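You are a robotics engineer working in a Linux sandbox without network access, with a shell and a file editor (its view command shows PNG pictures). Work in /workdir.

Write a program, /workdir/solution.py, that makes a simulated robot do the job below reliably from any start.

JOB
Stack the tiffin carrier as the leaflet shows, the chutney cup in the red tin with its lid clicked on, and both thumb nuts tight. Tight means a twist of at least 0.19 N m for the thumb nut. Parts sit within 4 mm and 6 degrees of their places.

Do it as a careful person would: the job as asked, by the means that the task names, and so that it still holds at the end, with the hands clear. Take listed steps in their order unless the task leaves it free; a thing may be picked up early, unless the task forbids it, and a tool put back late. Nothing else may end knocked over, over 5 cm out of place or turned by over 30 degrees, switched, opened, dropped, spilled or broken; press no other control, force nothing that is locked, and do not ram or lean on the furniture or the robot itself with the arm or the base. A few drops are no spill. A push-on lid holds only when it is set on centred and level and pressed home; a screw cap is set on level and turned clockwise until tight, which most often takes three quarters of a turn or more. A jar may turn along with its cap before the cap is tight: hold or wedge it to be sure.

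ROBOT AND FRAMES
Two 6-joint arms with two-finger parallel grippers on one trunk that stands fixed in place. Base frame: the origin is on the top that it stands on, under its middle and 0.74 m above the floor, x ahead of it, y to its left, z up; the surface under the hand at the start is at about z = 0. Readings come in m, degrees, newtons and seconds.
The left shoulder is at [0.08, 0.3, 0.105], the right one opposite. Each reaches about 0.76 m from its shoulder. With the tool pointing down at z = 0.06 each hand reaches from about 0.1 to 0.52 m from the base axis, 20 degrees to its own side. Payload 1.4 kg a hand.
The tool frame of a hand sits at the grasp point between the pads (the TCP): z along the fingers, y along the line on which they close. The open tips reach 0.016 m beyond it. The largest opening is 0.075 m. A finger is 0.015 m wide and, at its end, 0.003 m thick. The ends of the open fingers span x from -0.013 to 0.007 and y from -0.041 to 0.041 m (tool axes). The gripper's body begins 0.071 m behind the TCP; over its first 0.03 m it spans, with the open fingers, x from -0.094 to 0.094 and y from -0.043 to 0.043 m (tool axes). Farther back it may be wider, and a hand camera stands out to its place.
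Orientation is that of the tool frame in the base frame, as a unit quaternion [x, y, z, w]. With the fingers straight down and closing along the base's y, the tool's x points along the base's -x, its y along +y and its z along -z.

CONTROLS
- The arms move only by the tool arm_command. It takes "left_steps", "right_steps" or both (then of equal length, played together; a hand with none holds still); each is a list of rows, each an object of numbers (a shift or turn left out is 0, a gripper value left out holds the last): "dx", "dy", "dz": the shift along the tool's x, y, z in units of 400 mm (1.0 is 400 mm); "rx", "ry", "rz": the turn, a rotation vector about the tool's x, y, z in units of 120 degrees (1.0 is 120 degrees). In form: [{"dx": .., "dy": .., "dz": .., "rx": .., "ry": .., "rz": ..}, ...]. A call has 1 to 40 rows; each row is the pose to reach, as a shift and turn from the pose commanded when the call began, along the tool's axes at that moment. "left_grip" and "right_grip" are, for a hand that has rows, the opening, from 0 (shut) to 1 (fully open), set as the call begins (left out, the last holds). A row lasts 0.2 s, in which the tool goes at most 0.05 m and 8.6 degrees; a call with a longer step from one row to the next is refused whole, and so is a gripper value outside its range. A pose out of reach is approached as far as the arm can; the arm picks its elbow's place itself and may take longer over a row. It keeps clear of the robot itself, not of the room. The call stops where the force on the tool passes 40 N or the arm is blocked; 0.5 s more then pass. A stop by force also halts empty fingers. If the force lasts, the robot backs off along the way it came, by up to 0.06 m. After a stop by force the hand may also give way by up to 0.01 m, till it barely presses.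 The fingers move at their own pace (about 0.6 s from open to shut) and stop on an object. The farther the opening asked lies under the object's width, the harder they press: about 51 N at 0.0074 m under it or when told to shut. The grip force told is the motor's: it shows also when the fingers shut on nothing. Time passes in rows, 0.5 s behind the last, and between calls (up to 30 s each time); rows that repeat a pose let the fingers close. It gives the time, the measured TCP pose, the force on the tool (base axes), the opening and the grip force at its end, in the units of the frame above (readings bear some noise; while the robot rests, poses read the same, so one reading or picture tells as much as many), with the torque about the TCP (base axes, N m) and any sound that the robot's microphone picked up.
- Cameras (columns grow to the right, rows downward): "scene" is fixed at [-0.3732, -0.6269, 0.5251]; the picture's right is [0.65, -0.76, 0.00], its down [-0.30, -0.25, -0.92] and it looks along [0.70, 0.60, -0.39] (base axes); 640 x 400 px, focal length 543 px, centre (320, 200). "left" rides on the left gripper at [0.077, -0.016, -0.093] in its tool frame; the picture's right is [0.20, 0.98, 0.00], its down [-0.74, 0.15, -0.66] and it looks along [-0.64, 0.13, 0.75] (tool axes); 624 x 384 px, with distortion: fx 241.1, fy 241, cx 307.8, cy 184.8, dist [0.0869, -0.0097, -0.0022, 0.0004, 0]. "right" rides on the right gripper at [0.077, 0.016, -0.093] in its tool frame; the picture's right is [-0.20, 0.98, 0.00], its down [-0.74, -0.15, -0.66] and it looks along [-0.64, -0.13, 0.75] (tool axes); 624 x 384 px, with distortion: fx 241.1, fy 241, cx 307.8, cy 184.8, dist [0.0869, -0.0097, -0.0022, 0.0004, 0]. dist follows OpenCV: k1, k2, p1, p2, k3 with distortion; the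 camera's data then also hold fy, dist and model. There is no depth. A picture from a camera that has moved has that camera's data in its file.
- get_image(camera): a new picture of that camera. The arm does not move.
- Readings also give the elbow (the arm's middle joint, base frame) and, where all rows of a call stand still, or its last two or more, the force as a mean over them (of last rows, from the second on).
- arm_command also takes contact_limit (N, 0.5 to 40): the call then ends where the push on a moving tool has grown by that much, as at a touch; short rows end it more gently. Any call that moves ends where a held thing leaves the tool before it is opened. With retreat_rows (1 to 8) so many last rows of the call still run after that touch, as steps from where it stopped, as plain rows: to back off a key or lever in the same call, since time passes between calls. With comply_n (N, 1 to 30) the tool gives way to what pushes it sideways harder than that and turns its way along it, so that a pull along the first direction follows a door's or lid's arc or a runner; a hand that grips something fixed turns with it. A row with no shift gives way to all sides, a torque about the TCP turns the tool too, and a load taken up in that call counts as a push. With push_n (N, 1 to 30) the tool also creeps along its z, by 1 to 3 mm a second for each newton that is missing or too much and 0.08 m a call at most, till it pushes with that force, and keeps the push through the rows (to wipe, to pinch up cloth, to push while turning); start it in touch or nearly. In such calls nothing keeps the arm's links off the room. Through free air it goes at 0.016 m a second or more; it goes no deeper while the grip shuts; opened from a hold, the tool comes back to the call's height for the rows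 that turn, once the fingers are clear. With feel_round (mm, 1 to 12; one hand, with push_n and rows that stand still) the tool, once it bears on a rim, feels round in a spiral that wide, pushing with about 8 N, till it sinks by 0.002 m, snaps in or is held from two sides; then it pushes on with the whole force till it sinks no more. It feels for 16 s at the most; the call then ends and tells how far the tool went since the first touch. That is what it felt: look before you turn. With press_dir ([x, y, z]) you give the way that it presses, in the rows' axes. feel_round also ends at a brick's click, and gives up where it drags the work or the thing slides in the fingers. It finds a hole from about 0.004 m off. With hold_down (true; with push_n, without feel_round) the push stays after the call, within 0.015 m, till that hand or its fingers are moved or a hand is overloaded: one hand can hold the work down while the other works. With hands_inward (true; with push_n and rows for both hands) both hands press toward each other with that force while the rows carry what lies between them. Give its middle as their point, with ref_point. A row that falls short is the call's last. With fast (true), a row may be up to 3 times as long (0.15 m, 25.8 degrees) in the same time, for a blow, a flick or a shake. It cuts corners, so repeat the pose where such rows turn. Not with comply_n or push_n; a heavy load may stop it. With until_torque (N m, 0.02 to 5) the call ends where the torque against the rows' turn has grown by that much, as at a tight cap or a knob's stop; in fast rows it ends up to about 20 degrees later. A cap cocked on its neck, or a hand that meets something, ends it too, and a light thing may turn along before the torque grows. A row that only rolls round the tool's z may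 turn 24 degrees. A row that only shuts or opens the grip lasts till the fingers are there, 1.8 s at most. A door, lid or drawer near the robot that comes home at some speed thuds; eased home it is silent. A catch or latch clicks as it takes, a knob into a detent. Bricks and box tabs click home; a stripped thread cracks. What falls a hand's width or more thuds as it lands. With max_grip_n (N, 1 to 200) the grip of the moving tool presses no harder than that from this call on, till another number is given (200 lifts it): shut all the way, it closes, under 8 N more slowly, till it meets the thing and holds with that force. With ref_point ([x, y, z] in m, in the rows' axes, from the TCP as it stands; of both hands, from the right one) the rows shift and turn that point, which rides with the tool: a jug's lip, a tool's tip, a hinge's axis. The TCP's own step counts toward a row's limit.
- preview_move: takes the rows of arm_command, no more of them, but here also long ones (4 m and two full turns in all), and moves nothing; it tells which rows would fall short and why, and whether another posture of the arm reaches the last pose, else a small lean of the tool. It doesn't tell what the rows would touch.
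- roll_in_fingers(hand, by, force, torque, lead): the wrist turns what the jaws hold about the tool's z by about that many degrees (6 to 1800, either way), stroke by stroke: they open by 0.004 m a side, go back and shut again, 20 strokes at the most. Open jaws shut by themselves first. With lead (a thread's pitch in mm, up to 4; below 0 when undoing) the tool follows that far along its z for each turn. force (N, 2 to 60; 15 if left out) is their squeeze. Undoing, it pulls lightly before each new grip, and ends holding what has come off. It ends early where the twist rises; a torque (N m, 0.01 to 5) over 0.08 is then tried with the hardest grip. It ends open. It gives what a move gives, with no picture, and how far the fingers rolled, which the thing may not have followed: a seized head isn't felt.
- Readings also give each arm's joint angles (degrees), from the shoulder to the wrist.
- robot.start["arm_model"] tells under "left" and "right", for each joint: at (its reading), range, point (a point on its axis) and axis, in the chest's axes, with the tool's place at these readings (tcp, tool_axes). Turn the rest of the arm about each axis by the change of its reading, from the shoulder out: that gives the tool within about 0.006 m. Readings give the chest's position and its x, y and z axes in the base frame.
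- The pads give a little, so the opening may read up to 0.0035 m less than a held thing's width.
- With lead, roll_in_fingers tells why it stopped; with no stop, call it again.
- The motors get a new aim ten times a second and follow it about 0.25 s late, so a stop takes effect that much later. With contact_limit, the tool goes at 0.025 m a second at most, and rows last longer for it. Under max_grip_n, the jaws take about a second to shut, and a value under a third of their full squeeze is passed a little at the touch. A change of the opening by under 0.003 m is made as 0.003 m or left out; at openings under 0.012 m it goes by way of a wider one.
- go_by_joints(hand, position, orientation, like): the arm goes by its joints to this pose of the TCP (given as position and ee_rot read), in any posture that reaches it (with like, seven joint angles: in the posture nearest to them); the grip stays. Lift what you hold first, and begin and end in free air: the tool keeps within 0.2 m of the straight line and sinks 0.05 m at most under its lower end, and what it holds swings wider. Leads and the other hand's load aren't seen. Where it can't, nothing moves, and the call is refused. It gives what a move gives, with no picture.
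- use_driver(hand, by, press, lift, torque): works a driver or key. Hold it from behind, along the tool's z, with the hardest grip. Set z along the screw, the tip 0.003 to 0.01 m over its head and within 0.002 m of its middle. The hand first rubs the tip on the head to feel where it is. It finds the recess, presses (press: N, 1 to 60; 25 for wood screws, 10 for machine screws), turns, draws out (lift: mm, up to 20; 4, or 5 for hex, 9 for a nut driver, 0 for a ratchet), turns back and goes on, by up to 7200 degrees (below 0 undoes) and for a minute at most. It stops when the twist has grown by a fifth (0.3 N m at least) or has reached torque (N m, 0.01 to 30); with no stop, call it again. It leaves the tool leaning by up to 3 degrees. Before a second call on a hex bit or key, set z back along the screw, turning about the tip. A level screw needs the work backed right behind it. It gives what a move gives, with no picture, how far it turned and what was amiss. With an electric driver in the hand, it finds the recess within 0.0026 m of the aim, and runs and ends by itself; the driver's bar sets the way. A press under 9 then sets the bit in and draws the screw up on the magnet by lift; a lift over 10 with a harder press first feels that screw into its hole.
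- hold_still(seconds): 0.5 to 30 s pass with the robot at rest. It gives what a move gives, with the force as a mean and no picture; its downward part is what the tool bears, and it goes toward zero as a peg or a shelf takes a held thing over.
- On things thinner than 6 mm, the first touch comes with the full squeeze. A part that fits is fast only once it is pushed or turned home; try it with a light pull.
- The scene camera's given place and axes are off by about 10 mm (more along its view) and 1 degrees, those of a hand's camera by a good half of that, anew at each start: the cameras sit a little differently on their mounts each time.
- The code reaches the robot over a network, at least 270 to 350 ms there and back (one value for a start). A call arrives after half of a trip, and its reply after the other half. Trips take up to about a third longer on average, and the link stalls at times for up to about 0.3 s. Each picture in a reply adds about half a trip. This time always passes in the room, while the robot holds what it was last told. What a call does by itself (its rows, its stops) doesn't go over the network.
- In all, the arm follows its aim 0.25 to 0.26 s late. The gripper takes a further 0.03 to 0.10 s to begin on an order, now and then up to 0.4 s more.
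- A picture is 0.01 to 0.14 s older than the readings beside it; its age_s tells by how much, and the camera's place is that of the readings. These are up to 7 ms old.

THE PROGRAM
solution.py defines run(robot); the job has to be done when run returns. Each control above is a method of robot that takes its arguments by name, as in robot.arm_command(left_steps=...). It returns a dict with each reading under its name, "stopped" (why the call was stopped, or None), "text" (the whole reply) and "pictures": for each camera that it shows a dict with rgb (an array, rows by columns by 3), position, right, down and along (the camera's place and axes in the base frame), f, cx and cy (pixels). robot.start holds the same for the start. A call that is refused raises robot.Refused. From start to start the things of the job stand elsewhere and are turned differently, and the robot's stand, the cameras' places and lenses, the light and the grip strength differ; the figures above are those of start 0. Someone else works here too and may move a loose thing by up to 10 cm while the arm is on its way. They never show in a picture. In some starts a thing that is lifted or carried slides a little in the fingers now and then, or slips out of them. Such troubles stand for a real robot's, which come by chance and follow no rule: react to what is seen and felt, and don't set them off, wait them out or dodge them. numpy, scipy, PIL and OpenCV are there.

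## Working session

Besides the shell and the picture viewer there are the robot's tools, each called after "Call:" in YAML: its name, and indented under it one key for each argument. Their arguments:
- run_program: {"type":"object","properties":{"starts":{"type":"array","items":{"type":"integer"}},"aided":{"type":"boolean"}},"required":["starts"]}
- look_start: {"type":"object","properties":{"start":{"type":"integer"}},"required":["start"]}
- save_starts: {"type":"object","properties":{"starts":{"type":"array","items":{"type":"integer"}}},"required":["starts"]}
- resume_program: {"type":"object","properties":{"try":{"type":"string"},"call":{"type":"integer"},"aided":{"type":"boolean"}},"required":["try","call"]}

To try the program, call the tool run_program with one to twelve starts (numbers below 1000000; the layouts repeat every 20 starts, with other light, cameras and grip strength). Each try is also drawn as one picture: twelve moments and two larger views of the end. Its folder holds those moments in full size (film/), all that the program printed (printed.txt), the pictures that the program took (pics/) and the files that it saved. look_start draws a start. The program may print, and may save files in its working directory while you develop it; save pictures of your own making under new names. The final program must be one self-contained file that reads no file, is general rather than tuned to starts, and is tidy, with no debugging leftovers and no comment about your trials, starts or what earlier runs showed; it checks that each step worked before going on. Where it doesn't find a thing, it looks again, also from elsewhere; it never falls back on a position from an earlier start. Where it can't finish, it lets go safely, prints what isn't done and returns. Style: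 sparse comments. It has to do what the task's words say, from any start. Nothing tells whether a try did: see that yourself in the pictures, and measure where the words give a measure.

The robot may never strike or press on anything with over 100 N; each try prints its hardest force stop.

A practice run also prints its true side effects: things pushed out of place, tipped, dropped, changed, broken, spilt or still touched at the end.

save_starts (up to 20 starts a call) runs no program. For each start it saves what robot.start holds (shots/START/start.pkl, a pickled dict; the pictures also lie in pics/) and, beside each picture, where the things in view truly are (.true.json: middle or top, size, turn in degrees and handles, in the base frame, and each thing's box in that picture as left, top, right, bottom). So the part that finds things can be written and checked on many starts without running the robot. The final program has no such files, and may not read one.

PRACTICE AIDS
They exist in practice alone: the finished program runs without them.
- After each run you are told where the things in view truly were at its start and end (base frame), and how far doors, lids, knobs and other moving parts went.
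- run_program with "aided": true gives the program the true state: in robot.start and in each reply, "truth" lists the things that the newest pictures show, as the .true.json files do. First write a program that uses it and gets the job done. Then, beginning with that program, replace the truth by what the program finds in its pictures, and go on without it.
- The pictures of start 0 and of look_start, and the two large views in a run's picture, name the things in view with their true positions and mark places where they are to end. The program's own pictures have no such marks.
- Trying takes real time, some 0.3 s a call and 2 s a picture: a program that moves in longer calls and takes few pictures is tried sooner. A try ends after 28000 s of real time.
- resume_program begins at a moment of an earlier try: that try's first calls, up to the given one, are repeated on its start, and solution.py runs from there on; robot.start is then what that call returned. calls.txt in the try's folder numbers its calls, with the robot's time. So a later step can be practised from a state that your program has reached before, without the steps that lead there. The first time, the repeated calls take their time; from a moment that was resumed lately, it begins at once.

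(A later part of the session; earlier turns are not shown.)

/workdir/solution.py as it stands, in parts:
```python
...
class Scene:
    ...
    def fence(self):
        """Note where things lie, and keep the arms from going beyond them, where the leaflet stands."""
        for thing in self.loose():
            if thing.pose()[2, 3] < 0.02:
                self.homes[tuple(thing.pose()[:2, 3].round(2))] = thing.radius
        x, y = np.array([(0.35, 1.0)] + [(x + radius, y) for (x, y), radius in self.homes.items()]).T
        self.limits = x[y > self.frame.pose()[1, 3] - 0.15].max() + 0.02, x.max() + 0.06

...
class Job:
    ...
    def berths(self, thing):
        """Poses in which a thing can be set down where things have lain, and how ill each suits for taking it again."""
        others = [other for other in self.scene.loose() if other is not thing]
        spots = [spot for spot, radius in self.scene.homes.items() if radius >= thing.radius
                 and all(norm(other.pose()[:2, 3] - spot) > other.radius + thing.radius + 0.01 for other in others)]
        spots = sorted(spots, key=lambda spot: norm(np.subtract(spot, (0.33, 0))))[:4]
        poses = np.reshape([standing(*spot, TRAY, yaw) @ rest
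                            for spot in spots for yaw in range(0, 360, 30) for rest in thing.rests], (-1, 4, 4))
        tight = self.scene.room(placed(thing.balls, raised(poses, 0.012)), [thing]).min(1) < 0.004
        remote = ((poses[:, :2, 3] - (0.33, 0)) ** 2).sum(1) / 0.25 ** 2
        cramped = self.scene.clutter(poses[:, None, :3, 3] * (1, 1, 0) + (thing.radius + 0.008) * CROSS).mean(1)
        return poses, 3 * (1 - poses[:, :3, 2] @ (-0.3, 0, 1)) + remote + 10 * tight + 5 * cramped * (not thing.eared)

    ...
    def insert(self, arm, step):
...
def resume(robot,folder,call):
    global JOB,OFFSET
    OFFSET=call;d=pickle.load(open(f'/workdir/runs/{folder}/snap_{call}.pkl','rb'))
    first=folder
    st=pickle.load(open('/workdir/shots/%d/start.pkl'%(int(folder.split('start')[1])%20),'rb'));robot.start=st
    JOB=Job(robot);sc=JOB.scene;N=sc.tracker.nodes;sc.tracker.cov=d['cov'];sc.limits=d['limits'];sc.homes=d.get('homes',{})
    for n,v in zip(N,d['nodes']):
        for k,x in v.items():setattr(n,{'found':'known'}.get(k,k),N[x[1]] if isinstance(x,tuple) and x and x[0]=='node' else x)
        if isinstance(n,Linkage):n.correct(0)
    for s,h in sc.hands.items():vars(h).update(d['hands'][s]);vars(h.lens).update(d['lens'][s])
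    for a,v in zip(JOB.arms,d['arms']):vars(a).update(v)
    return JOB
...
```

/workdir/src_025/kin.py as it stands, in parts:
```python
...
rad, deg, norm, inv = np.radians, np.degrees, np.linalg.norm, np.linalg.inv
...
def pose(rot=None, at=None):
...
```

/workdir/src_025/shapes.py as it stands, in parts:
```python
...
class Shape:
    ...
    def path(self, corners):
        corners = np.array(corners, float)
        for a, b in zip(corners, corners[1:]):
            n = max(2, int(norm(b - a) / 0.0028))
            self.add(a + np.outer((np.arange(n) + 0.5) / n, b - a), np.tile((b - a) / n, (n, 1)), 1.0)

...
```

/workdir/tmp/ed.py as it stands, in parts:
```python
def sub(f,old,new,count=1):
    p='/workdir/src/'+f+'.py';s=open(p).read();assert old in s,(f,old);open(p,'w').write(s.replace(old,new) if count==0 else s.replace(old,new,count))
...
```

```bash
cd /workdir; export OMP_NUM_THREADS=1; python - <<'E'
import sys;sys.path.insert(0,'tmp')
from ed import *
sub('scene','''                self.homes[tuple(thing.pose()[:2, 3].round(2))] = thing.radius
        x, y = np.array([(0.35, 1.0)] + [(x + radius, y) for (x, y), radius in self.homes.items()]).T''','''                self.homes[tuple(thing.pose()[:2, 3].round(2))] = thing.pose()[:2, 3].copy(), thing.radius
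        x, y = np.array([(0.35, 1.0)] + [(x + radius, y) for (x, y), radius in self.homes.values()]).T''')
sub('job','''self.scene.homes.items() if radius''','''self.scene.homes.values() if radius''')
sub('job','''norm(np.subtract(spot, (0.33, 0)))''','''norm(spot - (0.33, 0))''')
sub('dev',"sc.homes=d.get('homes',{})","sc.homes={k:v if isinstance(v,tuple) else (np.array(k),v) for k,v in d.get('homes',{}).items()}")
E
cat tmp/all.sh; python final.py; cp solution.py final_027.py; rm -rf src_027; cp -r src src_027; cat src/kin.py src/shapes.py | head -280
```

```text
export OMP_NUM_THREADS=1; cd /workdir
for l in $@; do python tmp/sim.py "$l,0,11,[],$((100+l))" 2>&1 | cut -c1-220 | sed 's/np.float64//g'; rm -f runs/999_start$((100+l))/log.pkl runs/999_start$((100+l))/fits.pkl; done
2457 lines; over 130: 0 over 120: 0 max 120
import os
from contextlib import suppress

os.environ.setdefault("OMP_NUM_THREADS", "1")

import cv2
import numpy as np
from scipy import ndimage, sparse, spatial
from scipy.spatial.transform import Rotation

cv2.setNumThreads(1)

SIDES = ("left", "right")
SIGN = {"left": 1.0, "right": -1.0}
UP = np.array([0.0, 0.0, 1.0])
rad, deg, norm, inv = np.radians, np.degrees, np.linalg.norm, np.linalg.inv


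# ---------------------------------------------------------------- poses

def pose(rot=None, at=None):
    T = np.eye(4)
    if rot is not None:
        T[:3, :3] = rot
    if at is not None:
        T[:3, 3] = at
    return T


def shift(x, y, z):
    T = np.zeros(np.broadcast(x, y, z).shape + (4, 4)) + np.eye(4)
    T[..., 0, 3], T[..., 1, 3], T[..., 2, 3] = x, y, z
    return T


def turn(axis, angle):
    i, j = ((1, 2), (2, 0), (0, 1))["xyz".index(axis)]
    c, s = np.cos(rad(angle)), np.sin(rad(angle))
    T = np.zeros(np.shape(angle) + (4, 4)) + np.eye(4)
    T[..., i, i], T[..., i, j], T[..., j, i], T[..., j, j] = c, -s, s, c
    return T


def apply(T, points):
    return np.asarray(points) @ T[..., :3, :3].swapaxes(-1, -2) + (T[:3, 3] if T.ndim == 2 else T[..., None, :3, 3])


def twist(v):
    return pose(cv2.Rodrigues(np.array(v[3:6], float))[0], v[:3])


def untwist(T):
    return np.r_[T[:3, 3], Rotation.from_matrix(T[:3, :3]).as_rotvec()]


def adjoint(T):
    R = T[:3, :3]
    return np.block([[R, np.cross(T[:3, 3], R.T).T], [np.zeros((3, 3)), R]])


def spread_of(across, up, tilt, yaw):
    """Standard deviations of a pose, from millimetres and degrees."""
    return np.r_[across / 1000, across / 1000, up / 1000, rad([tilt, tilt, yaw])]


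def blend(A, B, t):
    return A @ twist(untwist(inv(A) @ B) * t)


def gap(A, B):
    v = untwist(inv(A) @ B)
    return norm(v[:3]), deg(norm(v[3:]))


def wrap(angle, period=360.0):
    return (angle + period / 2) % period - period / 2


def yaw_of(T):
    return deg(np.arctan2(T[1, 0], T[0, 0]))


def tilt_of(T):
    return deg(np.arccos(np.clip(T[2, 2], -1, 1)))


def standing(x, y, z, yaw=0.0):
    return shift(x, y, z) @ turn("z", yaw)


def unit(v):
    return np.asarray(v, float) / norm(v)


def raised(T, by):
    return shift(0, 0, by) @ T


def leaning(lean):
    """Fingers down, leaning toward x about the line on which they close."""
    return turn("y", 180 - lean)


# ---------------------------------------------------------------- arm kinematics

UPPER_ARM, FOREARM, WRIST = 0.264, (-0.06, 0.0, 0.245), 0.074
WRIST_TO_TCP = np.array([0.044, 0.0, 0.166])
JOINT_LOW = np.array([-148.0, -88.0, 2.0, -88.0, -88.0, -118.0])
JOINT_HIGH = np.array([148.0, 118.0, 175.0, 88.0, 88.0, 118.0])


def arm_root(side):
    return np.array([0.06, 0.3 * SIGN[side], 0.105])


def links(side, q):
    shoulder = shift(*arm_root(side)) @ turn("z", q[..., 0]) @ shift(0.02, 0, 0) @ turn("y", q[..., 1])
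    elbow = shoulder @ shift(0, 0, UPPER_ARM) @ turn("y", q[..., 2])
    pitch = elbow @ shift(*FOREARM) @ turn("y", q[..., 3])
    wrist = pitch @ shift(0, 0, WRIST) @ turn("x", q[..., 4])
    return shoulder, elbow, pitch, wrist, wrist @ turn("z", q[..., 5]) @ shift(*WRIST_TO_TCP)


def forward(side, q):
    return links(side, q)[-1]


def inverse(side, T):
    """Joint angles of one tool pose or of a stack of them; NaN where out of reach."""
    R = T[..., :3, :3]
    w = T[..., :3, 3] - R @ WRIST_TO_TCP - arm_root(side)
    q0 = np.arctan2(w[..., 1], w[..., 0])
    c, s = np.cos(q0)[..., None], np.sin(q0)[..., None]
    out, across, up = c * R[..., 0, :] + s * R[..., 1, :], c * R[..., 1, :] - s * R[..., 0, :], R[..., 2, :]
    q4 = -np.arcsin(np.clip(across[..., 2], -1, 1))
    q5 = np.arctan2(across[..., 0], across[..., 1])
    pitch = np.arctan2(out[..., 2], up[..., 2]) % (2 * np.pi)
    x = np.hypot(w[..., 0], w[..., 1]) - 0.02 - WRIST * np.sin(pitch)
    z = w[..., 2] - WRIST * np.cos(pitch)
    fore = norm(FOREARM)
    cosine = (x * x + z * z - UPPER_ARM ** 2 - fore ** 2) / (2 * UPPER_ARM * fore)
    bend = np.arccos(np.where(np.abs(cosine) <= 1, cosine, np.nan))
    q1 = np.arctan2(x, z) - np.arctan2(fore * np.sin(bend), UPPER_ARM + fore * np.cos(bend))
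    q2 = bend - np.arctan2(FOREARM[0], FOREARM[2])
    return deg(np.stack([q0, q1, q2, pitch - q1 - q2, q4, q5], -1))


def joint_rates(side, q):
    """The twist of the tool, in its own frame, for a radian of each joint."""
    back = inv(forward(side, q))
    return np.array([untwist(back @ T) for T in forward(side, q + deg(1e-5) * np.eye(6))]).T / 1e-5


def burden(side, q):
    """The torque of the arm's own weight on each joint."""
    chain, torque = links(side, q), np.zeros(q.shape)
    masses = zip(chain, ((0, 0, 0.13), (-0.03, 0, 0.12), (0, 0, 0.05), (0, 0, 0.06)), (15, 10, 4.4, 8.8))
    for i, (link, middle, weight) in enumerate(masses):
        for j in range(i + 1):
            arm, axis = link @ (*middle, 1) - chain[j][..., 3], chain[j][..., int(j < 3)]
            torque[..., j + 1] += weight * (arm[..., 0] * axis[..., 1] - arm[..., 1] * axis[..., 0])
    return torque


def joint_margin(q):
    room = np.minimum(q - JOINT_LOW, JOINT_HIGH - q)
    room[..., 2] = np.minimum(room[..., 2], q[..., 2] - 25)
    return np.nan_to_num(room.min(-1), nan=-90.0)


def read_pose(side, reading):
    return pose(Rotation.from_quat(reading[side + "_ee_rot"]).as_matrix(), reading[side + "_position"])


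# ---------------------------------------------------------------- shapes

def circles(*sizes):
    """Points on circles about the z axis, each given by its radius and height."""
    a = np.arange(24) * np.pi / 12
    return np.concatenate([np.c_[r * np.cos(a), r * np.sin(a), np.full(24, z)] for r, z in sizes])


class Shape:
    """Solids in a thing's own frame, and points on the edges that they can show."""

    def __init__(self):
        self.tubes, self.hulls, self.flanks = [], [], []
        self.points, self.tangents, self.weights = np.zeros((0, 3)), np.zeros((0, 3)), np.zeros(0)
        self.colour, self.spots, self.low_spots, self.tinted, self.hides_itself = None, None, None, False, True

    def add(self, points, tangents, weight):
        self.points = np.r_[self.points, points]
        self.tangents = np.r_[self.tangents, tangents]
        self.weights = np.r_[self.weights, np.full(len(points), weight)]

    def ring(self, radius, z, at=np.eye(4), weight=1.0):
        n = int(np.clip(radius * 3600, 24, 110))
        a = (np.arange(n) + 0.5) * 2 * np.pi / n
        c, s = np.cos(a), np.sin(a)
        self.add(apply(at, np.c_[radius * c, radius * s, np.full(n, z)]),
                 np.c_[-s, c, 0 * a] @ at[:3, :3].T * (2 * np.pi * radius / n), weight)

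    def path(self, corners):
        corners = np.array(corners, float)
        for a, b in zip(corners, corners[1:]):
            n = max(2, int(norm(b - a) / 0.0028))
            self.add(a + np.outer((np.arange(n) + 0.5) / n, b - a), np.tile((b - a) / n, (n, 1)), 1.0)

    def tube(self, outer, inner, low, high, at=np.eye(4), flank=1.0):
        self.tubes.append((inv(at), outer, inner, low, high))
        if flank:
            n = max(2, int((high - low) / 0.0035))
            self.flanks.append((at, outer, low + (np.arange(n) + 0.5) * (high - low) / n, (high - low) / n, flank))

    def hull(self, corners):
        self.hulls.append(spatial.ConvexHull(corners).equations)

    def block(self, low, high):
        self.hull([(x, y, z) for x in (low[0], high[0]) for y in (low[1], high[1]) for z in (low[2], high[2])])

    def outline(self, eye):
        """Edge points, their tangents and weights as seen from eye, hidden ones included."""
        points, tangents, weights = [self.points], [self.tangents], [self.weights]
        for at, radius, heights, step, weight in self.flanks:
            e = apply(inv(at), eye)
            distance = np.hypot(e[0], e[1])
            if distance < 1.05 * radius:
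                continue
            for a in np.arctan2(e[1], e[0]) + np.arccos(radius / distance) * np.array([-1, 1]):
                foot = apply(at, (radius * np.cos(a), radius * np.sin(a), 0))
                points.append(foot + np.outer(heights, at[:3, 2]))
                tangents.append(np.tile(at[:3, 2] * step, (len(heights), 1)))
                weights.append(np.full(len(heights), weight))
        return np.concatenate(points), np.concatenate(tangents), np.concatenate(weights)

    def hides(self, points, eye, grow=-0.0003):
        """Which of the points the solids hide from eye."""
        hidden = np.zeros(len(points), bool)
        with np.errstate(divide="ignore", invalid="ignore"):
            for back, outer, inner, low, high in self.tubes:
                p = apply(back, points)
                d = apply(back, eye) - p
                ta, tb = (low - grow - p[:, 2]) / d[:, 2], (high + grow - p[:, 2]) / d[:, 2]
                t0, t1 = np.maximum(np.minimum(ta, tb), 0), np.minimum(np.maximum(ta, tb), 1)
                a, b, c = (d[:, :2] ** 2).sum(1), (p[:, :2] * d[:, :2]).sum(1), (p[:, :2] ** 2).sum(1)
                near, first, last = (a * t * t + 2 * b * t + c for t in (np.clip(-b / a, t0, t1), t0, t1))
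                hidden |= ((t0 < t1) & (near < (outer + grow) ** 2)
                           & (np.maximum(first, last) > (inner - grow) ** 2 * (inner > 0)))
            for planes in self.hulls:
                over = points @ planes[:, :3].T + planes[:, 3] - grow
                rate = (eye - points) @ planes[:, :3].T
                t = -over / rate
                hidden |= (np.where(rate < 0, t, 0).max(1).clip(0) < np.where(rate >= 0, t, 1).min(1).clip(None, 1))
        return hidden

    def distance(self, points):
        distance = np.full(len(points), np.inf)
        for back, outer, inner, low, high in self.tubes:
            x, y, z = apply(back, points).T
            across = np.hypot(x, y)
            across, along = np.maximum(across - outer, inner - across), np.maximum(z - high, low - z)
            distance = np.minimum(distance, np.hypot(across.clip(0), along.clip(0)))
        for planes in self.hulls:
            distance = np.minimum(distance, (points @ planes[:, :3].T + planes[:, 3]).max(1))
        return distance
```

```bash
cd /workdir; export OMP_NUM_THREADS=1; timeout 500 python tmp/sim.py "17,2,3,[],1170" 2>&1 | cut -c1-200; cat tmp/allA.txt; ls -la solution.py final_027.py; cmp solution.py final_027.py
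```

```text
L17 2-3 sim 144s cpu 37s bump 0 nuts [] placed [1] 
     relay yellow tin [np.float64(inf), np.float64(3.07)] 
     SIM landed yellow tin [251.1 -391.7 4. 150.2 0. ]
L17 0-11 sim 1510s cpu 455s bump -4 nuts [(0.37), (0.41)] placed [1, 1, 1, 1, 1, 1, 1, 1, 1, 1] 
     relay yellow tin [(inf), (0.87)] 
     SIM landed yellow tin [250.7 122.1 4. -149.9 0. ]
-rw-r--r-- 1 agent agent 121159 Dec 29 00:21 final_027.py
-rw-r--r-- 1 agent agent 121159 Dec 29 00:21 solution.py
```

Call:
run_program:
  starts: [1011,1013,1014,1015]

```text
start 1011: the program ran to its end; ended at 1803 s after 695 calls; force stops 0; side effects: none; picture: runs/027_start1011/film.png
truly, at the start (base frame, m): tiffin frame middle [0.279, -0.095, 0.106], turned -83.0 degrees; green tiffin tin middle [0.392, -0.47, 0.028], turned -86.0 degrees; blue tiffin tin middle [0.229, 0.255, 0.029], turned -121.0 degrees; yellow tiffin tin middle [0.248, -0.292, 0.028], turned -93.0 degrees; red tiffin tin middle [0.397, 0.198, 0.028], turned 90.0 degrees; chutney cup middle [0.421, 0.06, 0.016], turned -51.0 degrees; tiffin lid middle [0.392, -0.292, 0.017], turned -94.0 degrees; tiffin handle middle [0.295, -0.468, 0.025], turned -88.0 degrees; chutney cup lid middle [0.342, 0.082, 0.009], turned -89.0 degrees; large tiffin tray middle [0.32, -0.38, 0.006], turned -90.0 degrees; small tiffin tray middle [0.324, 0.172, 0.006], turned -89.0 degrees; tiffin leaflet middle [0.595, 0.201, 0.133], turned -91.0 degrees; roti cloth middle [0.156, 0.631, 0.013], its own corners [[0.08, 0.636, 0.001], [0.156, 0.678, 0.001], [0.282, 0.682, 0.001], [0.169, 0.58, 0.001]], 30% lying open
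truly, at the end (base frame, m): tiffin frame middle [0.275, -0.093, 0.106], turned -92.0 degrees; green tiffin tin middle [0.275, -0.092, 0.029], turned -92.0 degrees; blue tiffin tin middle [0.276, -0.093, 0.071], turned 88.0 degrees; yellow tiffin tin middle [0.276, -0.091, 0.113], turned -92.0 degrees; red tiffin tin middle [0.277, -0.093, 0.155], turned 88.0 degrees; tiffin lid middle [0.276, -0.091, 0.186], turned -92.0 degrees; tiffin handle middle [0.276, -0.092, 0.218], turned -92.0 degrees; thumb nut middle [0.278, -0.027, 0.209], turned 115.0 degrees; thumb nut middle [0.273, -0.159, 0.209], turned -69.0 degrees; large tiffin tray middle [0.32, -0.38, 0.006], turned -90.0 degrees; roti cloth middle [0.156, 0.631, 0.013], its own corners [[0.08, 0.636, 0.001], [0.156, 0.678, 0.001], [0.282, 0.682, 0.001], [0.169, 0.58, 0.001]], 30% lying open; small tiffin tray middle [0.324, 0.172, 0.006], turned -89.0 degrees
Setback: it slipped out of the fingers.
The carrier is stacked, the cup's lid has clicked, and the nuts took 0.29 and 0.33 N m.

start 1013: the program ran to its end; ended at 1607 s after 635 calls; force stops 0; side effects: none; picture: runs/027_start1013/film.png
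truly, at the start (base frame, m): tiffin frame middle [0.354, 0.016, 0.106], turned 111.0 degrees; green tiffin tin middle [0.384, -0.376, 0.028], turned -88.0 degrees; blue tiffin tin middle [0.248, 0.32, 0.028], turned -95.0 degrees; yellow tiffin tin middle [0.246, -0.193, 0.028], turned -95.0 degrees; red tiffin tin middle [0.392, 0.32, 0.028], turned -84.0 degrees; chutney cup middle [0.425, 0.175, 0.016], turned 26.0 degrees; tiffin lid middle [0.411, -0.162, 0.017], turned -10.0 degrees; tiffin handle middle [0.24, -0.371, 0.025], turned -84.0 degrees; chutney cup lid middle [0.335, 0.185, 0.009], turned -90.0 degrees; thumb nut middle [0.253, 0.199, 0.011], turned 89.0 degrees; thumb nut middle [0.229, 0.154, 0.011], turned -171.0 degrees; small tiffin tray middle [0.32, 0.275, 0.006], turned -90.0 degrees; large tiffin tray middle [0.315, -0.283, 0.006], turned -92.0 degrees; tiffin leaflet middle [0.589, 0.315, 0.133], turned -91.0 degrees
truly, at the end (base frame, m): tiffin frame middle [0.347, 0.027, 0.106], turned 104.0 degrees; green tiffin tin middle [0.348, 0.027, 0.029], turned -76.0 degrees; blue tiffin tin middle [0.348, 0.028, 0.071], turned 104.0 degrees; yellow tiffin tin middle [0.348, 0.029, 0.113], turned -76.0 degrees; red tiffin tin middle [0.348, 0.029, 0.155], turned -76.0 degrees; tiffin lid middle [0.346, 0.029, 0.186], turned -76.0 degrees; tiffin handle middle [0.347, 0.029, 0.218], turned -75.0 degrees; thumb nut middle [0.331, 0.091, 0.209], turned -15.0 degrees; thumb nut middle [0.363, -0.037, 0.209], turned -114.0 degrees; small tiffin tray middle [0.32, 0.275, 0.006], turned -90.0 degrees; large tiffin tray middle [0.315, -0.283, 0.006], turned -92.0 degrees; roti cloth middle [0.156, 0.731, 0.013], its own corners [[0.08,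 0.736, 0.001], [0.156, 0.778, 0.001], [0.282, 0.782, 0.001], [0.169, 0.68, 0.001]], 30% lying open; tiffin leaflet middle [0.589, 0.315, 0.133], turned -91.0 degrees
Setback: it slipped out of the fingers.
The carrier is stacked, the cup's lid has clicked, and the nuts took 0.36 and 0.33 N m.

start 1014: the program ran to its end; ended at 2433 s after 1072 calls; force stops 0; side effects: none; picture: runs/027_start1014/film.png
truly, at the start (base frame, m): tiffin frame middle [0.423, -0.084, 0.106], turned 159.0 degrees; green tiffin tin middle [0.442, -0.47, 0.028], turned -86.0 degrees; blue tiffin tin middle [0.298, 0.22, 0.028], turned -95.0 degrees; yellow tiffin tin middle [0.298, -0.292, 0.028], turned -93.0 degrees; red tiffin tin middle [0.442, 0.22, 0.028], turned -84.0 degrees; chutney cup middle [0.487, 0.092, 0.016], turned 52.0 degrees; tiffin lid middle [0.442, -0.292, 0.017], turned -94.0 degrees; tiffin handle middle [0.298, -0.47, 0.025], turned -82.0 degrees; chutney cup lid middle [0.385, 0.085, 0.009], turned -90.0 degrees; thumb nut middle [0.32, 0.085, 0.011], turned -90.0 degrees; thumb nut middle [0.263, 0.085, 0.011], turned -90.0 degrees; large tiffin tray middle [0.37, -0.38, 0.006], turned -90.0 degrees; small tiffin tray middle [0.37, 0.175, 0.006], turned -90.0 degrees; tiffin leaflet middle [0.648, 0.266, 0.133], turned -90.0 degrees; roti cloth middle [0.206, 0.631, 0.013], its own corners [[0.13, 0.636, 0.001], [0.206, 0.678, 0.001], [0.332, 0.682, 0.001], [0.219, 0.58, 0.001]], 30% lying open
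truly, at the end (base frame, m): tiffin frame middle [0.423, -0.084, 0.106], turned 159.0 degrees; green tiffin tin middle [0.424, -0.083, 0.029], turned -21.0 degrees; blue tiffin tin middle [0.424, -0.085, 0.071], turned -21.0 degrees; yellow tiffin tin middle [0.422, -0.084, 0.113], turned -21.0 degrees; red tiffin tin middle [0.421, -0.085, 0.155], turned -21.0 degrees; chutney cup middle [0.421, -0.087, 0.151], turned -145.0 degrees; tiffin lid middle [0.442, -0.292, 0.017], turned -94.0 degrees; tiffin handle middle [0.298, -0.47, 0.025], turned -82.0 degrees; chutney cup lid middle [0.42, -0.087, 0.161], turned -150.0 degrees; thumb nut middle [0.32, 0.085, 0.011], turned -90.0 degrees; thumb nut middle [0.263, 0.085, 0.011], turned -90.0 degrees; large tiffin tray middle [0.37, -0.38, 0.006], turned -90.0 degrees; roti cloth middle [0.206, 0.631, 0.013], its own corners [[0.13, 0.636, 0.001], [0.206, 0.678, 0.001], [0.332, 0.682, 0.001], [0.219, 0.58, 0.001]], 30% lying open; small tiffin tray middle [0.37, 0.175, 0.006], turned -90.0 degrees
Setback: it slipped out of the fingers.
Setback: it slipped out of the fingers.
Setback: the cup's lid doesn't click.
Setback: the cup's lid doesn't click.
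Setback: the cup's lid doesn't click.
Setback: the cup's lid doesn't click.
Setback: the cup's lid doesn't click.
Setback: the cup's lid doesn't click.
Setback: the cup's lid doesn't click.
Setback: the cup's lid doesn't click.
Setback: the cup's lid doesn't click.
Setback: the cup's lid doesn't click.
Stopped, since the cup's lid doesn't click. Not done: setting the cup lid in place, setting the tiffin lid in place, setting the handle in place, setting the first thumb nut in place, setting the second thumb nut in place, tightening the nuts.

start 1015: the program ran to its end; ended at 1559 s after 628 calls; force stops 0; side effects: none; picture: runs/027_start1015/film.png
truly, at the start (base frame, m): tiffin frame middle [0.362, -0.077, 0.106], turned -81.0 degrees; green tiffin tin middle [0.444, -0.499, 0.028], turned -88.0 degrees; blue tiffin tin middle [0.279, 0.213, 0.028], turned 87.0 degrees; yellow tiffin tin middle [0.288, -0.307, 0.028], turned 61.0 degrees; red tiffin tin middle [0.441, 0.215, 0.028], turned -85.0 degrees; chutney cup middle [0.462, 0.062, 0.016], turned -34.0 degrees; tiffin lid middle [0.476, -0.295, 0.018], turned 43.0 degrees; tiffin handle middle [0.3, -0.493, 0.025], turned -84.0 degrees; chutney cup lid middle [0.382, 0.081, 0.009], turned -91.0 degrees; thumb nut middle [0.316, 0.103, 0.011], turned -5.0 degrees; thumb nut middle [0.26, 0.083, 0.011], turned -91.0 degrees; small tiffin tray middle [0.369, 0.171, 0.006], turned -91.0 degrees; large tiffin tray middle [0.375, -0.406, 0.006], turned -92.0 degrees; tiffin leaflet middle [0.643, 0.228, 0.133], turned -92.0 degrees
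truly, at the end (base frame, m): tiffin frame middle [0.347, -0.076, 0.106], turned -88.0 degrees; green tiffin tin middle [0.347, -0.075, 0.029], turned -88.0 degrees; blue tiffin tin middle [0.347, -0.077, 0.071], turned 92.0 degrees; yellow tiffin tin middle [0.348, -0.076, 0.113], turned 92.0 degrees; red tiffin tin middle [0.347, -0.077, 0.155], turned -88.0 degrees; tiffin lid middle [0.346, -0.075, 0.186], turned 92.0 degrees; tiffin handle middle [0.346, -0.075, 0.218], turned 92.0 degrees; thumb nut middle [0.344, -0.01, 0.209], turned 27.0 degrees; thumb nut middle [0.349, -0.142, 0.209], turned -66.0 degrees; large tiffin tray middle [0.375, -0.406, 0.006], turned -92.0 degrees; small tiffin tray middle [0.368, 0.171, 0.006], turned -91.0 degrees
The carrier is stacked, the cup's lid has clicked, and the nuts took 0.43 and 0.32 N m.
```

```bash
cd /workdir; ls runs/027_start1014 | head; cat runs/027_start1014/printed.txt; head -5 runs/027_start1014/calls.txt | cut -c1-400; grep -n -i -E "sound|snap|click|thud" runs/027_start1014/calls.txt | cut -c1-260 | head -50; cat src/arm.py
```

```text
calls.txt
film
film.png
pics
printed.txt
solution.py
Setback: it slipped out of the fingers.
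Setback: it slipped out of the fingers.
Setback: the cup's lid doesn't click.
Setback: the cup's lid doesn't click.
Setback: the cup's lid doesn't click.
Setback: the cup's lid doesn't click.
Setback: the cup's lid doesn't click.
Setback: the cup's lid doesn't click.
Setback: the cup's lid doesn't click.
Setback: the cup's lid doesn't click.
Setback: the cup's lid doesn't click.
Setback: the cup's lid doesn't click.
Stopped, since the cup's lid doesn't click. Not done: setting the cup lid in place, setting the tiffin lid in place, setting the handle in place, setting the first thumb nut in place, setting the second thumb nut in place, tightening the nuts.
1 3.4 s arm_command
2 6.7 s arm_command
3 8.9 s arm_command
4 9.3 s get_image
5 15.8 s arm_command


# ---------------------------------------------------------------- moving an arm

LAG = np.array([0.35, 0.35, 0.33, 0.6, 0.58, 0.63])  # degrees by which friction holds each joint back
LAG_BY_LOAD, SAG_BY_LOAD = np.array([[0, 0.125, 0.1, 0.45, 1.0, 0], [0, 0.025, 0, 0.15, 0.5, 0]])
STIFFNESS = np.array([80.0, 80.0, 80.0, 10.0, 10.0, 10.0])
LEAD = np.array([0.0, 0.0, 0.0, 0.8, 0.8, 0.8])  # rows by which the wrist trails the arm
LEVERS = rad([0.45, 0.45, 0.35, 0.27, 0.25, 0.25])
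MARGIN, BERTH = 0.025, 0.02  # room kept round a travelling arm, and more of it between the arms
WIDEST, EMPTY = 0.075, 0.0009
AXES = ("dx", "dy", "dz", "rx", "ry", "rz")
REST = np.array([40.0, -25, 85, 82, 0, 0])
MIRROR = {"left": np.ones(6), "right": np.array([-1, 1, 1, 1, -1, -1])}
FINGERTIP = np.array([0.006, 0.0, 0.016])

# millimetres in the tool frame: z, x of each ball, y beyond the pad, radius
FINGER_BALLS = ((11, (3, -4), 1.5, 3), (0, (3, -5, -13), 2, 3.5),
                (-15, (2, -7, -16, -25), 3, 4.5), (-28, (0, -12, -24, -36), 6, 6.5),
                (-42, (-2, -17, -32, -47), 10, 9), (-57, (-4, -23, -42, -61), 13, 11))
LINK_BALLS = [np.array(balls) for balls in (
    [(0, 0, z, 0.048) for z in np.linspace(0, UPPER_ARM, 6)],
    [(FOREARM[0], 0, z, 0.045) for z in np.linspace(0.02, FOREARM[2], 6)],
    [(0, 0, 0.04, 0.045), (0, 0, WRIST, 0.045), (-0.045, 0, 0.04, 0.03), (-0.06, 0, WRIST, 0.036)])]


class Setback(Exception):
    """A step went wrong, but may be tried again."""


class Stopped(Setback):
    """A call ended early, at a touch or a twist."""


class Slipped(Stopped):
    """What the fingers held has left them."""


class Blocked(Setback):
    """There is no room for a move."""


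def hand_balls(side, opening):
    balls = [(x, s * (y + 500 * opening), z, r) for s in (-1, 1) for z, xs, y, r in FINGER_BALLS for x in xs]
    balls += [(x, y, -83, 23) for x in (-75, -44, -13) for y in (-26, 0, 26)]
    balls += [(-44, 0, -115, 38), (-44, 0, -150, 38)]
    balls += [(80, -16 * SIGN[side], -98, 28), (45, 0, -112, 20), (15, 0, -120, 20)]
    return np.array(balls) / 1000


def placed(balls, T):
    """Balls (x, y, z, radius) as they lie at each of the poses T."""
    centres = apply(T, balls[:, :3])
    return np.concatenate([centres, np.broadcast_to(balls[:, 3:], centres.shape[:-1] + (1,))], -1)


def apart(balls, others):
    between = spatial.distance.cdist(balls[..., :3].reshape(-1, 3), others[:, :3]) - others[:, 3]
    return between.min(1).reshape(balls.shape[:-1]) - balls[..., 3]


def drawn_off(T, by):
    """A tool pose moved back and up, but not along the line on which the fingers close."""
    return shift(*unit(UP - T[2, 1] * T[:3, 1] - abs(T[2, 1]) * T[:3, 2]) * by) @ T


def backed(T, by):
    return T @ shift(0, 0, -by)


def span(a, b):
    return norm((a - b) * LEVERS, axis=-1)


def line(a, b, step):
    return np.linspace(a, b, int(span(a, b) / step) + 2)[1:]


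class Arm:
    def __init__(self, robot, scene, side):
        self.robot, self.scene, self.side, self.hand = robot, scene, side, scene.hands[side]
        self.aim, self.reading = read_pose(side, robot.start), robot.start
        self.bias, self.other, self.heard, self.perch = np.zeros(6), None, "", 0.0
        self.rest = REST * MIRROR[side]

    @property
    def q(self):
        return self.hand.linkage.q

    def pose(self):
        return self.hand.tool.pose()

    def held(self):
        return next((thing for thing in self.scene.things if thing.parent is self.hand.tool), None)

    def balls(self, q, opening=None, loaded=True):
        """The arm at each of the joint readings q as balls: first its links, then the hand and its load."""
        chain = [self.hand.linkage.base @ link for link in links(self.side, q + self.hand.linkage.bend(q))]
        tool = hand_balls(self.side, self.hand.opening if opening is None else opening)
        if loaded and self.held():
            tool = np.r_[tool, placed(self.held().balls, self.held().local)]
        return np.concatenate([placed(b, T) for b, T in zip(LINK_BALLS + [tool], chain[:3] + chain[4:])], -2)

    def room(self, balls, skip=(), other_at=None):
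        """For each ball, the way to the nearest obstacle."""
        tool = balls[:, sum(map(len, LINK_BALLS)):]
        room = self.scene.room(balls, skip)
        room[:, 0] = np.inf  # the shoulder stays where it is
        foot = np.broadcast_to((*arm_root(self.side)[:2], 0.035, 0.055), balls[:, :1].shape)
        trunk = np.concatenate([balls[:, :4], foot], 1)
        own = norm(tool[:, :, None, :3] - trunk[:, None, :, :3], axis=3) - trunk[:, None, :, 3]
        bulk = tool[..., 3] + 0.028 * (tool[..., 3] > 0.015)
        room[:, -tool.shape[1]:] = np.minimum(room[:, -tool.shape[1]:], own.min(2) - bulk)
        return np.minimum(room, apart(balls, self.other.balls(self.other.q if other_at is None else other_at)) - BERTH)

    def route(self, goal, opening):
        """Joint readings to pass through on a free way to the goal."""
        start = self.q

        def room(q):
            return self.room(self.balls(q, opening)).min(1)

        def passable(a, b, share):
            q = line(a, b, 0.008)
            need = np.minimum(ends[0] + 0.15 * span(q, start), ends[1] + 0.15 * span(q, goal)) - 0.002
            return (room(q) >= np.minimum(need, MARGIN) - (1 - share) * need.clip(0, MARGIN)).all()

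        ends = room(np.array([start, goal]))
        if passable(start, goal, 1):
            return [goal]
        for scatter, share in ((0.6, 1), (1.0, 1), (1.6, 1), (2.2, 1), (1.0, 0.6), (2.2, 0.6)):
            between = start + RANDOM.uniform(-0.2, 1.2, (400, 1)).clip(0, 1) * (goal - start)
            noise = RANDOM.normal(size=(400, 6)) * scatter * (16, 16, 12, 4, 8, 12) - (0, 10 * scatter, 0, 0, 0, 0)
            noise[:, 3] -= noise[:, 1] + noise[:, 2]
            vias = np.clip(between + noise, JOINT_LOW + 4, JOINT_HIGH - 4)
            vias = vias[joint_margin(vias) > 3]
            nodes = np.r_[[start, goal], vias[room(vias) > share * MARGIN][:80]]
            costs, passed = span(nodes[:, None], nodes) + 0.03, set()
            for _ in range(250):
                before, way = sparse.csgraph.dijkstra(costs, indices=1, return_predecessors=True)[1], [0]
                if before[0] < 0:
                    break
                while way[-1] != 1:
                    way.append(before[way[-1]])
                for a, b in zip(way, way[1:]):
                    if (a, b) not in passed and not passable(nodes[a], nodes[b], share):
                        costs[a, b] = costs[b, a] = 0
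                        break
                    passed.add((a, b))
                else:
                    return list(nodes[way[1:]])
        raise Blocked("no free way for the %s arm" % self.side)

    def take(self, reading):
        self.reading, self.heard = reading, self.heard + reading.get("heard", "")
        self.scene.read(reading)

    def find_aim(self):
        """After a stop the commanded pose is unknown, so command the one where the tool is."""
        self.aim, self.bias = read_pose(self.side, self.reading), np.zeros(6)
        with suppress(self.robot.Refused):
            self.take(self.robot.go_by_joints(
                hand=self.side, position=self.reading[self.side + "_position"],
                orientation=self.reading[self.side + "_ee_rot"], like=self.reading[self.side + "_joint angles"]))

    def give(self, q, force, point):
        """The joints' give under a force (base axes) on a point of the tool."""
        force = forward(self.side, q)[:3, :3].T @ force
        return deg(joint_rates(self.side, q).T @ np.r_[force, np.cross(point, force)] / STIFFNESS)

    def aims(self, path):
        """The poses to command for a row of joint readings: beyond them by what friction and the load will take."""
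        held, slack, aims = self.held(), np.zeros(6), []
        steps = np.diff(np.r_[[self.q], path, path[-1:]], axis=0)
        for q, load, step, ahead in zip(path, burden(self.side, path), steps, steps[1:]):
            slack = np.where(np.abs(step) > 0.01, np.sign(step), slack)
            sag = SAG_BY_LOAD * load + (self.give(q, -held.weight * UP, held.local[:3, 3]) if held else 0)
            lag = slack * (LAG + LAG_BY_LOAD * np.abs(load)) + ahead * LEAD
            aims.append(np.clip(q + lag + self.bias - sag, JOINT_LOW - 1, JOINT_HIGH + 1))
        return forward(self.side, np.array(aims))

    def play(self, path, opening=None):
        send({self: self.aims(path)}, opening)
        debug("play", self, path[-1], np.zeros(6))

    def travel(self, goal, opening=None):
        corners = np.array([self.q] + self.route(goal, max(self.hand.opening, opening or 0)))
        along = np.r_[0, np.cumsum(span(corners[1:], corners[:-1]))]
        t = np.linspace(0, 1, int(along[-1] / 0.026) + 4)[1:]
        t, self.bias = (t - 0.12 * np.sin(2 * np.pi * t)) * along[-1], np.zeros(6)
        self.play(np.array([np.interp(np.r_[t, t[-1]], along, joint) for joint in corners.T]).T, opening)
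        self.perch = self.hand.pose_at(goal)[2, 3]

    def joints_for(self, T):
        """Joint readings for tool poses; at the ends of the joints' ranges the tool leans a little."""
        q = self.hand.joints_for(T[..., None, :, :] @ turn("y", np.array(sorted(range(-7, 8), key=abs), float)))
        able = joint_margin(q) > 0
        if not able.any(-1).all():
            raise Setback("out of the %s arm's reach" % self.side)
        return np.take_along_axis(q, able.argmax(-1)[..., None, None], -2)[..., 0, :]

    def slide(self, T, speed, rest=2, opening=None):
        """Go straight to T; joints that would hardly move are left where they are."""
        start = self.pose()
        far, angle = gap(start, T)
        shares = np.linspace(0, 1, int(max(far, angle / 300) / speed / 0.2) + 2)[1:]
        path = self.joints_for(np.array([blend(start, T, share) for share in shares]))
        path = np.where(np.abs(path - self.q).max(0) < 0.06, self.q, path)
        self.play(np.r_[path, np.repeat(path[-1:], rest, 0)], opening)

    def rise(self):
        """Go up to the height from which the hand came down; slanting fingers first draw off what is between them."""
        if self.pose()[2, 3] < self.perch - 0.004 and abs(self.pose()[2, 1]) > 0.2 and not self.held():
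            self.slide(drawn_off(self.pose(), 0.028), 0.04, 0)
        if self.pose()[2, 3] < self.perch - 0.004:
            self.slide(raised(self.pose(), self.perch - self.pose()[2, 3]), 0.06)

    def settle(self, T):
        """Come to T exactly: back off, then return slowly the way that a descent from there goes."""
        goal = self.joints_for(T)
        down = goal - self.hand.joints_for(raised(T, 0.004))
        way = np.where(np.abs(down) > 0.05, np.sign(down), (1, 1, 1, -1, -1, 1))
        back = goal - np.nan_to_num(down) - way * (0.4, 0.4, 0.4, 0.8, 0.8, 0.8)
        self.play(np.r_[line(self.q, back, 0.012), [back] * 2, np.linspace(back, goal, 8)[1:], [goal] * 3])
        self.trim(goal, 0.7)

    def trim(self, goal, most):
        self.bias = np.clip(self.bias + np.clip(0.7 * (goal - self.q), -most, most), -1, 1)

    def nudge(self, T, tolerance):
        """Take up what is left of the way to T."""
        for _ in range(2):
            if gap(self.pose(), T)[0] > tolerance:
                goal = self.joints_for(T)
                self.play(np.array([np.where(np.abs(goal - self.q) < 0.08, self.q, goal)] * 3))
                self.trim(goal, 0.3)

    def press(self, force):
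        """Push down with the fingertips, aiming beyond them by what the joints will give."""
        ramp = np.r_[np.linspace(0, 1, 6)[1:], 1, 1, 0.5, 0, 0]
        with suppress(Stopped):
            send({self: forward(self.side, self.q - np.outer(ramp, self.give(self.q, force * UP, FINGERTIP)))})

    def grip(self, opening, force=200):
        send({self: [self.aim]}, opening, force)
        return self.hand.opening

    def look(self, things):
        return self.scene.see(self.side, self.robot.get_image(camera=self.side)["pictures"][self.side], things)


def send(aims, opening=None, force=200, **options):
    """Command a row of tool poses for one arm or for both, in as many calls as it takes."""
    arms = list(aims)
    rows, scale = [[arm.aim for arm in arms]], np.repeat([0.4, rad(120)], 3)
    for poses in zip(*aims.values()):
        moves = list(zip(rows[-1], poses))
        n = int(np.max([np.divide(gap(*move), (0.048, 8.3)) for move in moves])) + 1
        rows += [[blend(*move, (i + 1) / n) for move in moves] for i in range(n)]
    del rows[0]
    if opening is not None:
        options.update({arm.side + "_grip": float(np.clip(opening / WIDEST, 0, 1)) for arm in arms}, max_grip_n=force)
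    while rows:
        steps = np.array([[untwist(inv(arm.aim) @ T) / scale for arm, T in zip(arms, row)] for row in rows[:40]])
        count = int(np.cumprod(np.abs(steps).max((1, 2)) < 0.98).sum())
        for i, arm in enumerate(arms):
            options[arm.side + "_steps"] = [dict(zip(AXES, step)) for step in steps[:count, i].tolist()]
        reading = arms[0].robot.arm_command(**options)
        for arm, aim in zip(arms, rows[count - 1]):
            arm.aim = aim
            arm.take(reading)
        del rows[:count]
        check(arms, reading)


def check(arms, reading):
    """Raise what went wrong in a call."""
    stopped, missed, both = reading["stopped"] or "", False, (arms[0], arms[0].other)
    if stopped or "out of reach" in reading["text"]:
        debug("short", stopped[:90] or reading["text"][reading["text"].index("out of reach"):][:200])
        missed = any(np.greater(gap(arm.aim, read_pose(arm.side, reading)), (0.025, 8)).any() for arm in arms)
        for arm in both if stopped else arms:
            arm.reading = arms[0].reading
            arm.find_aim()
    slipped = "left the tool" in stopped
    for arm in both:
        if arm.held() and (slipped and arm in arms or arm.hand.opening < EMPTY):
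            arm.held().lose()
            raise Slipped("it slipped out of the fingers")
    if stopped:
        raise (Slipped if slipped else Stopped)(stopped)
    if missed:
        raise Setback("a hand couldn't follow its way")
```

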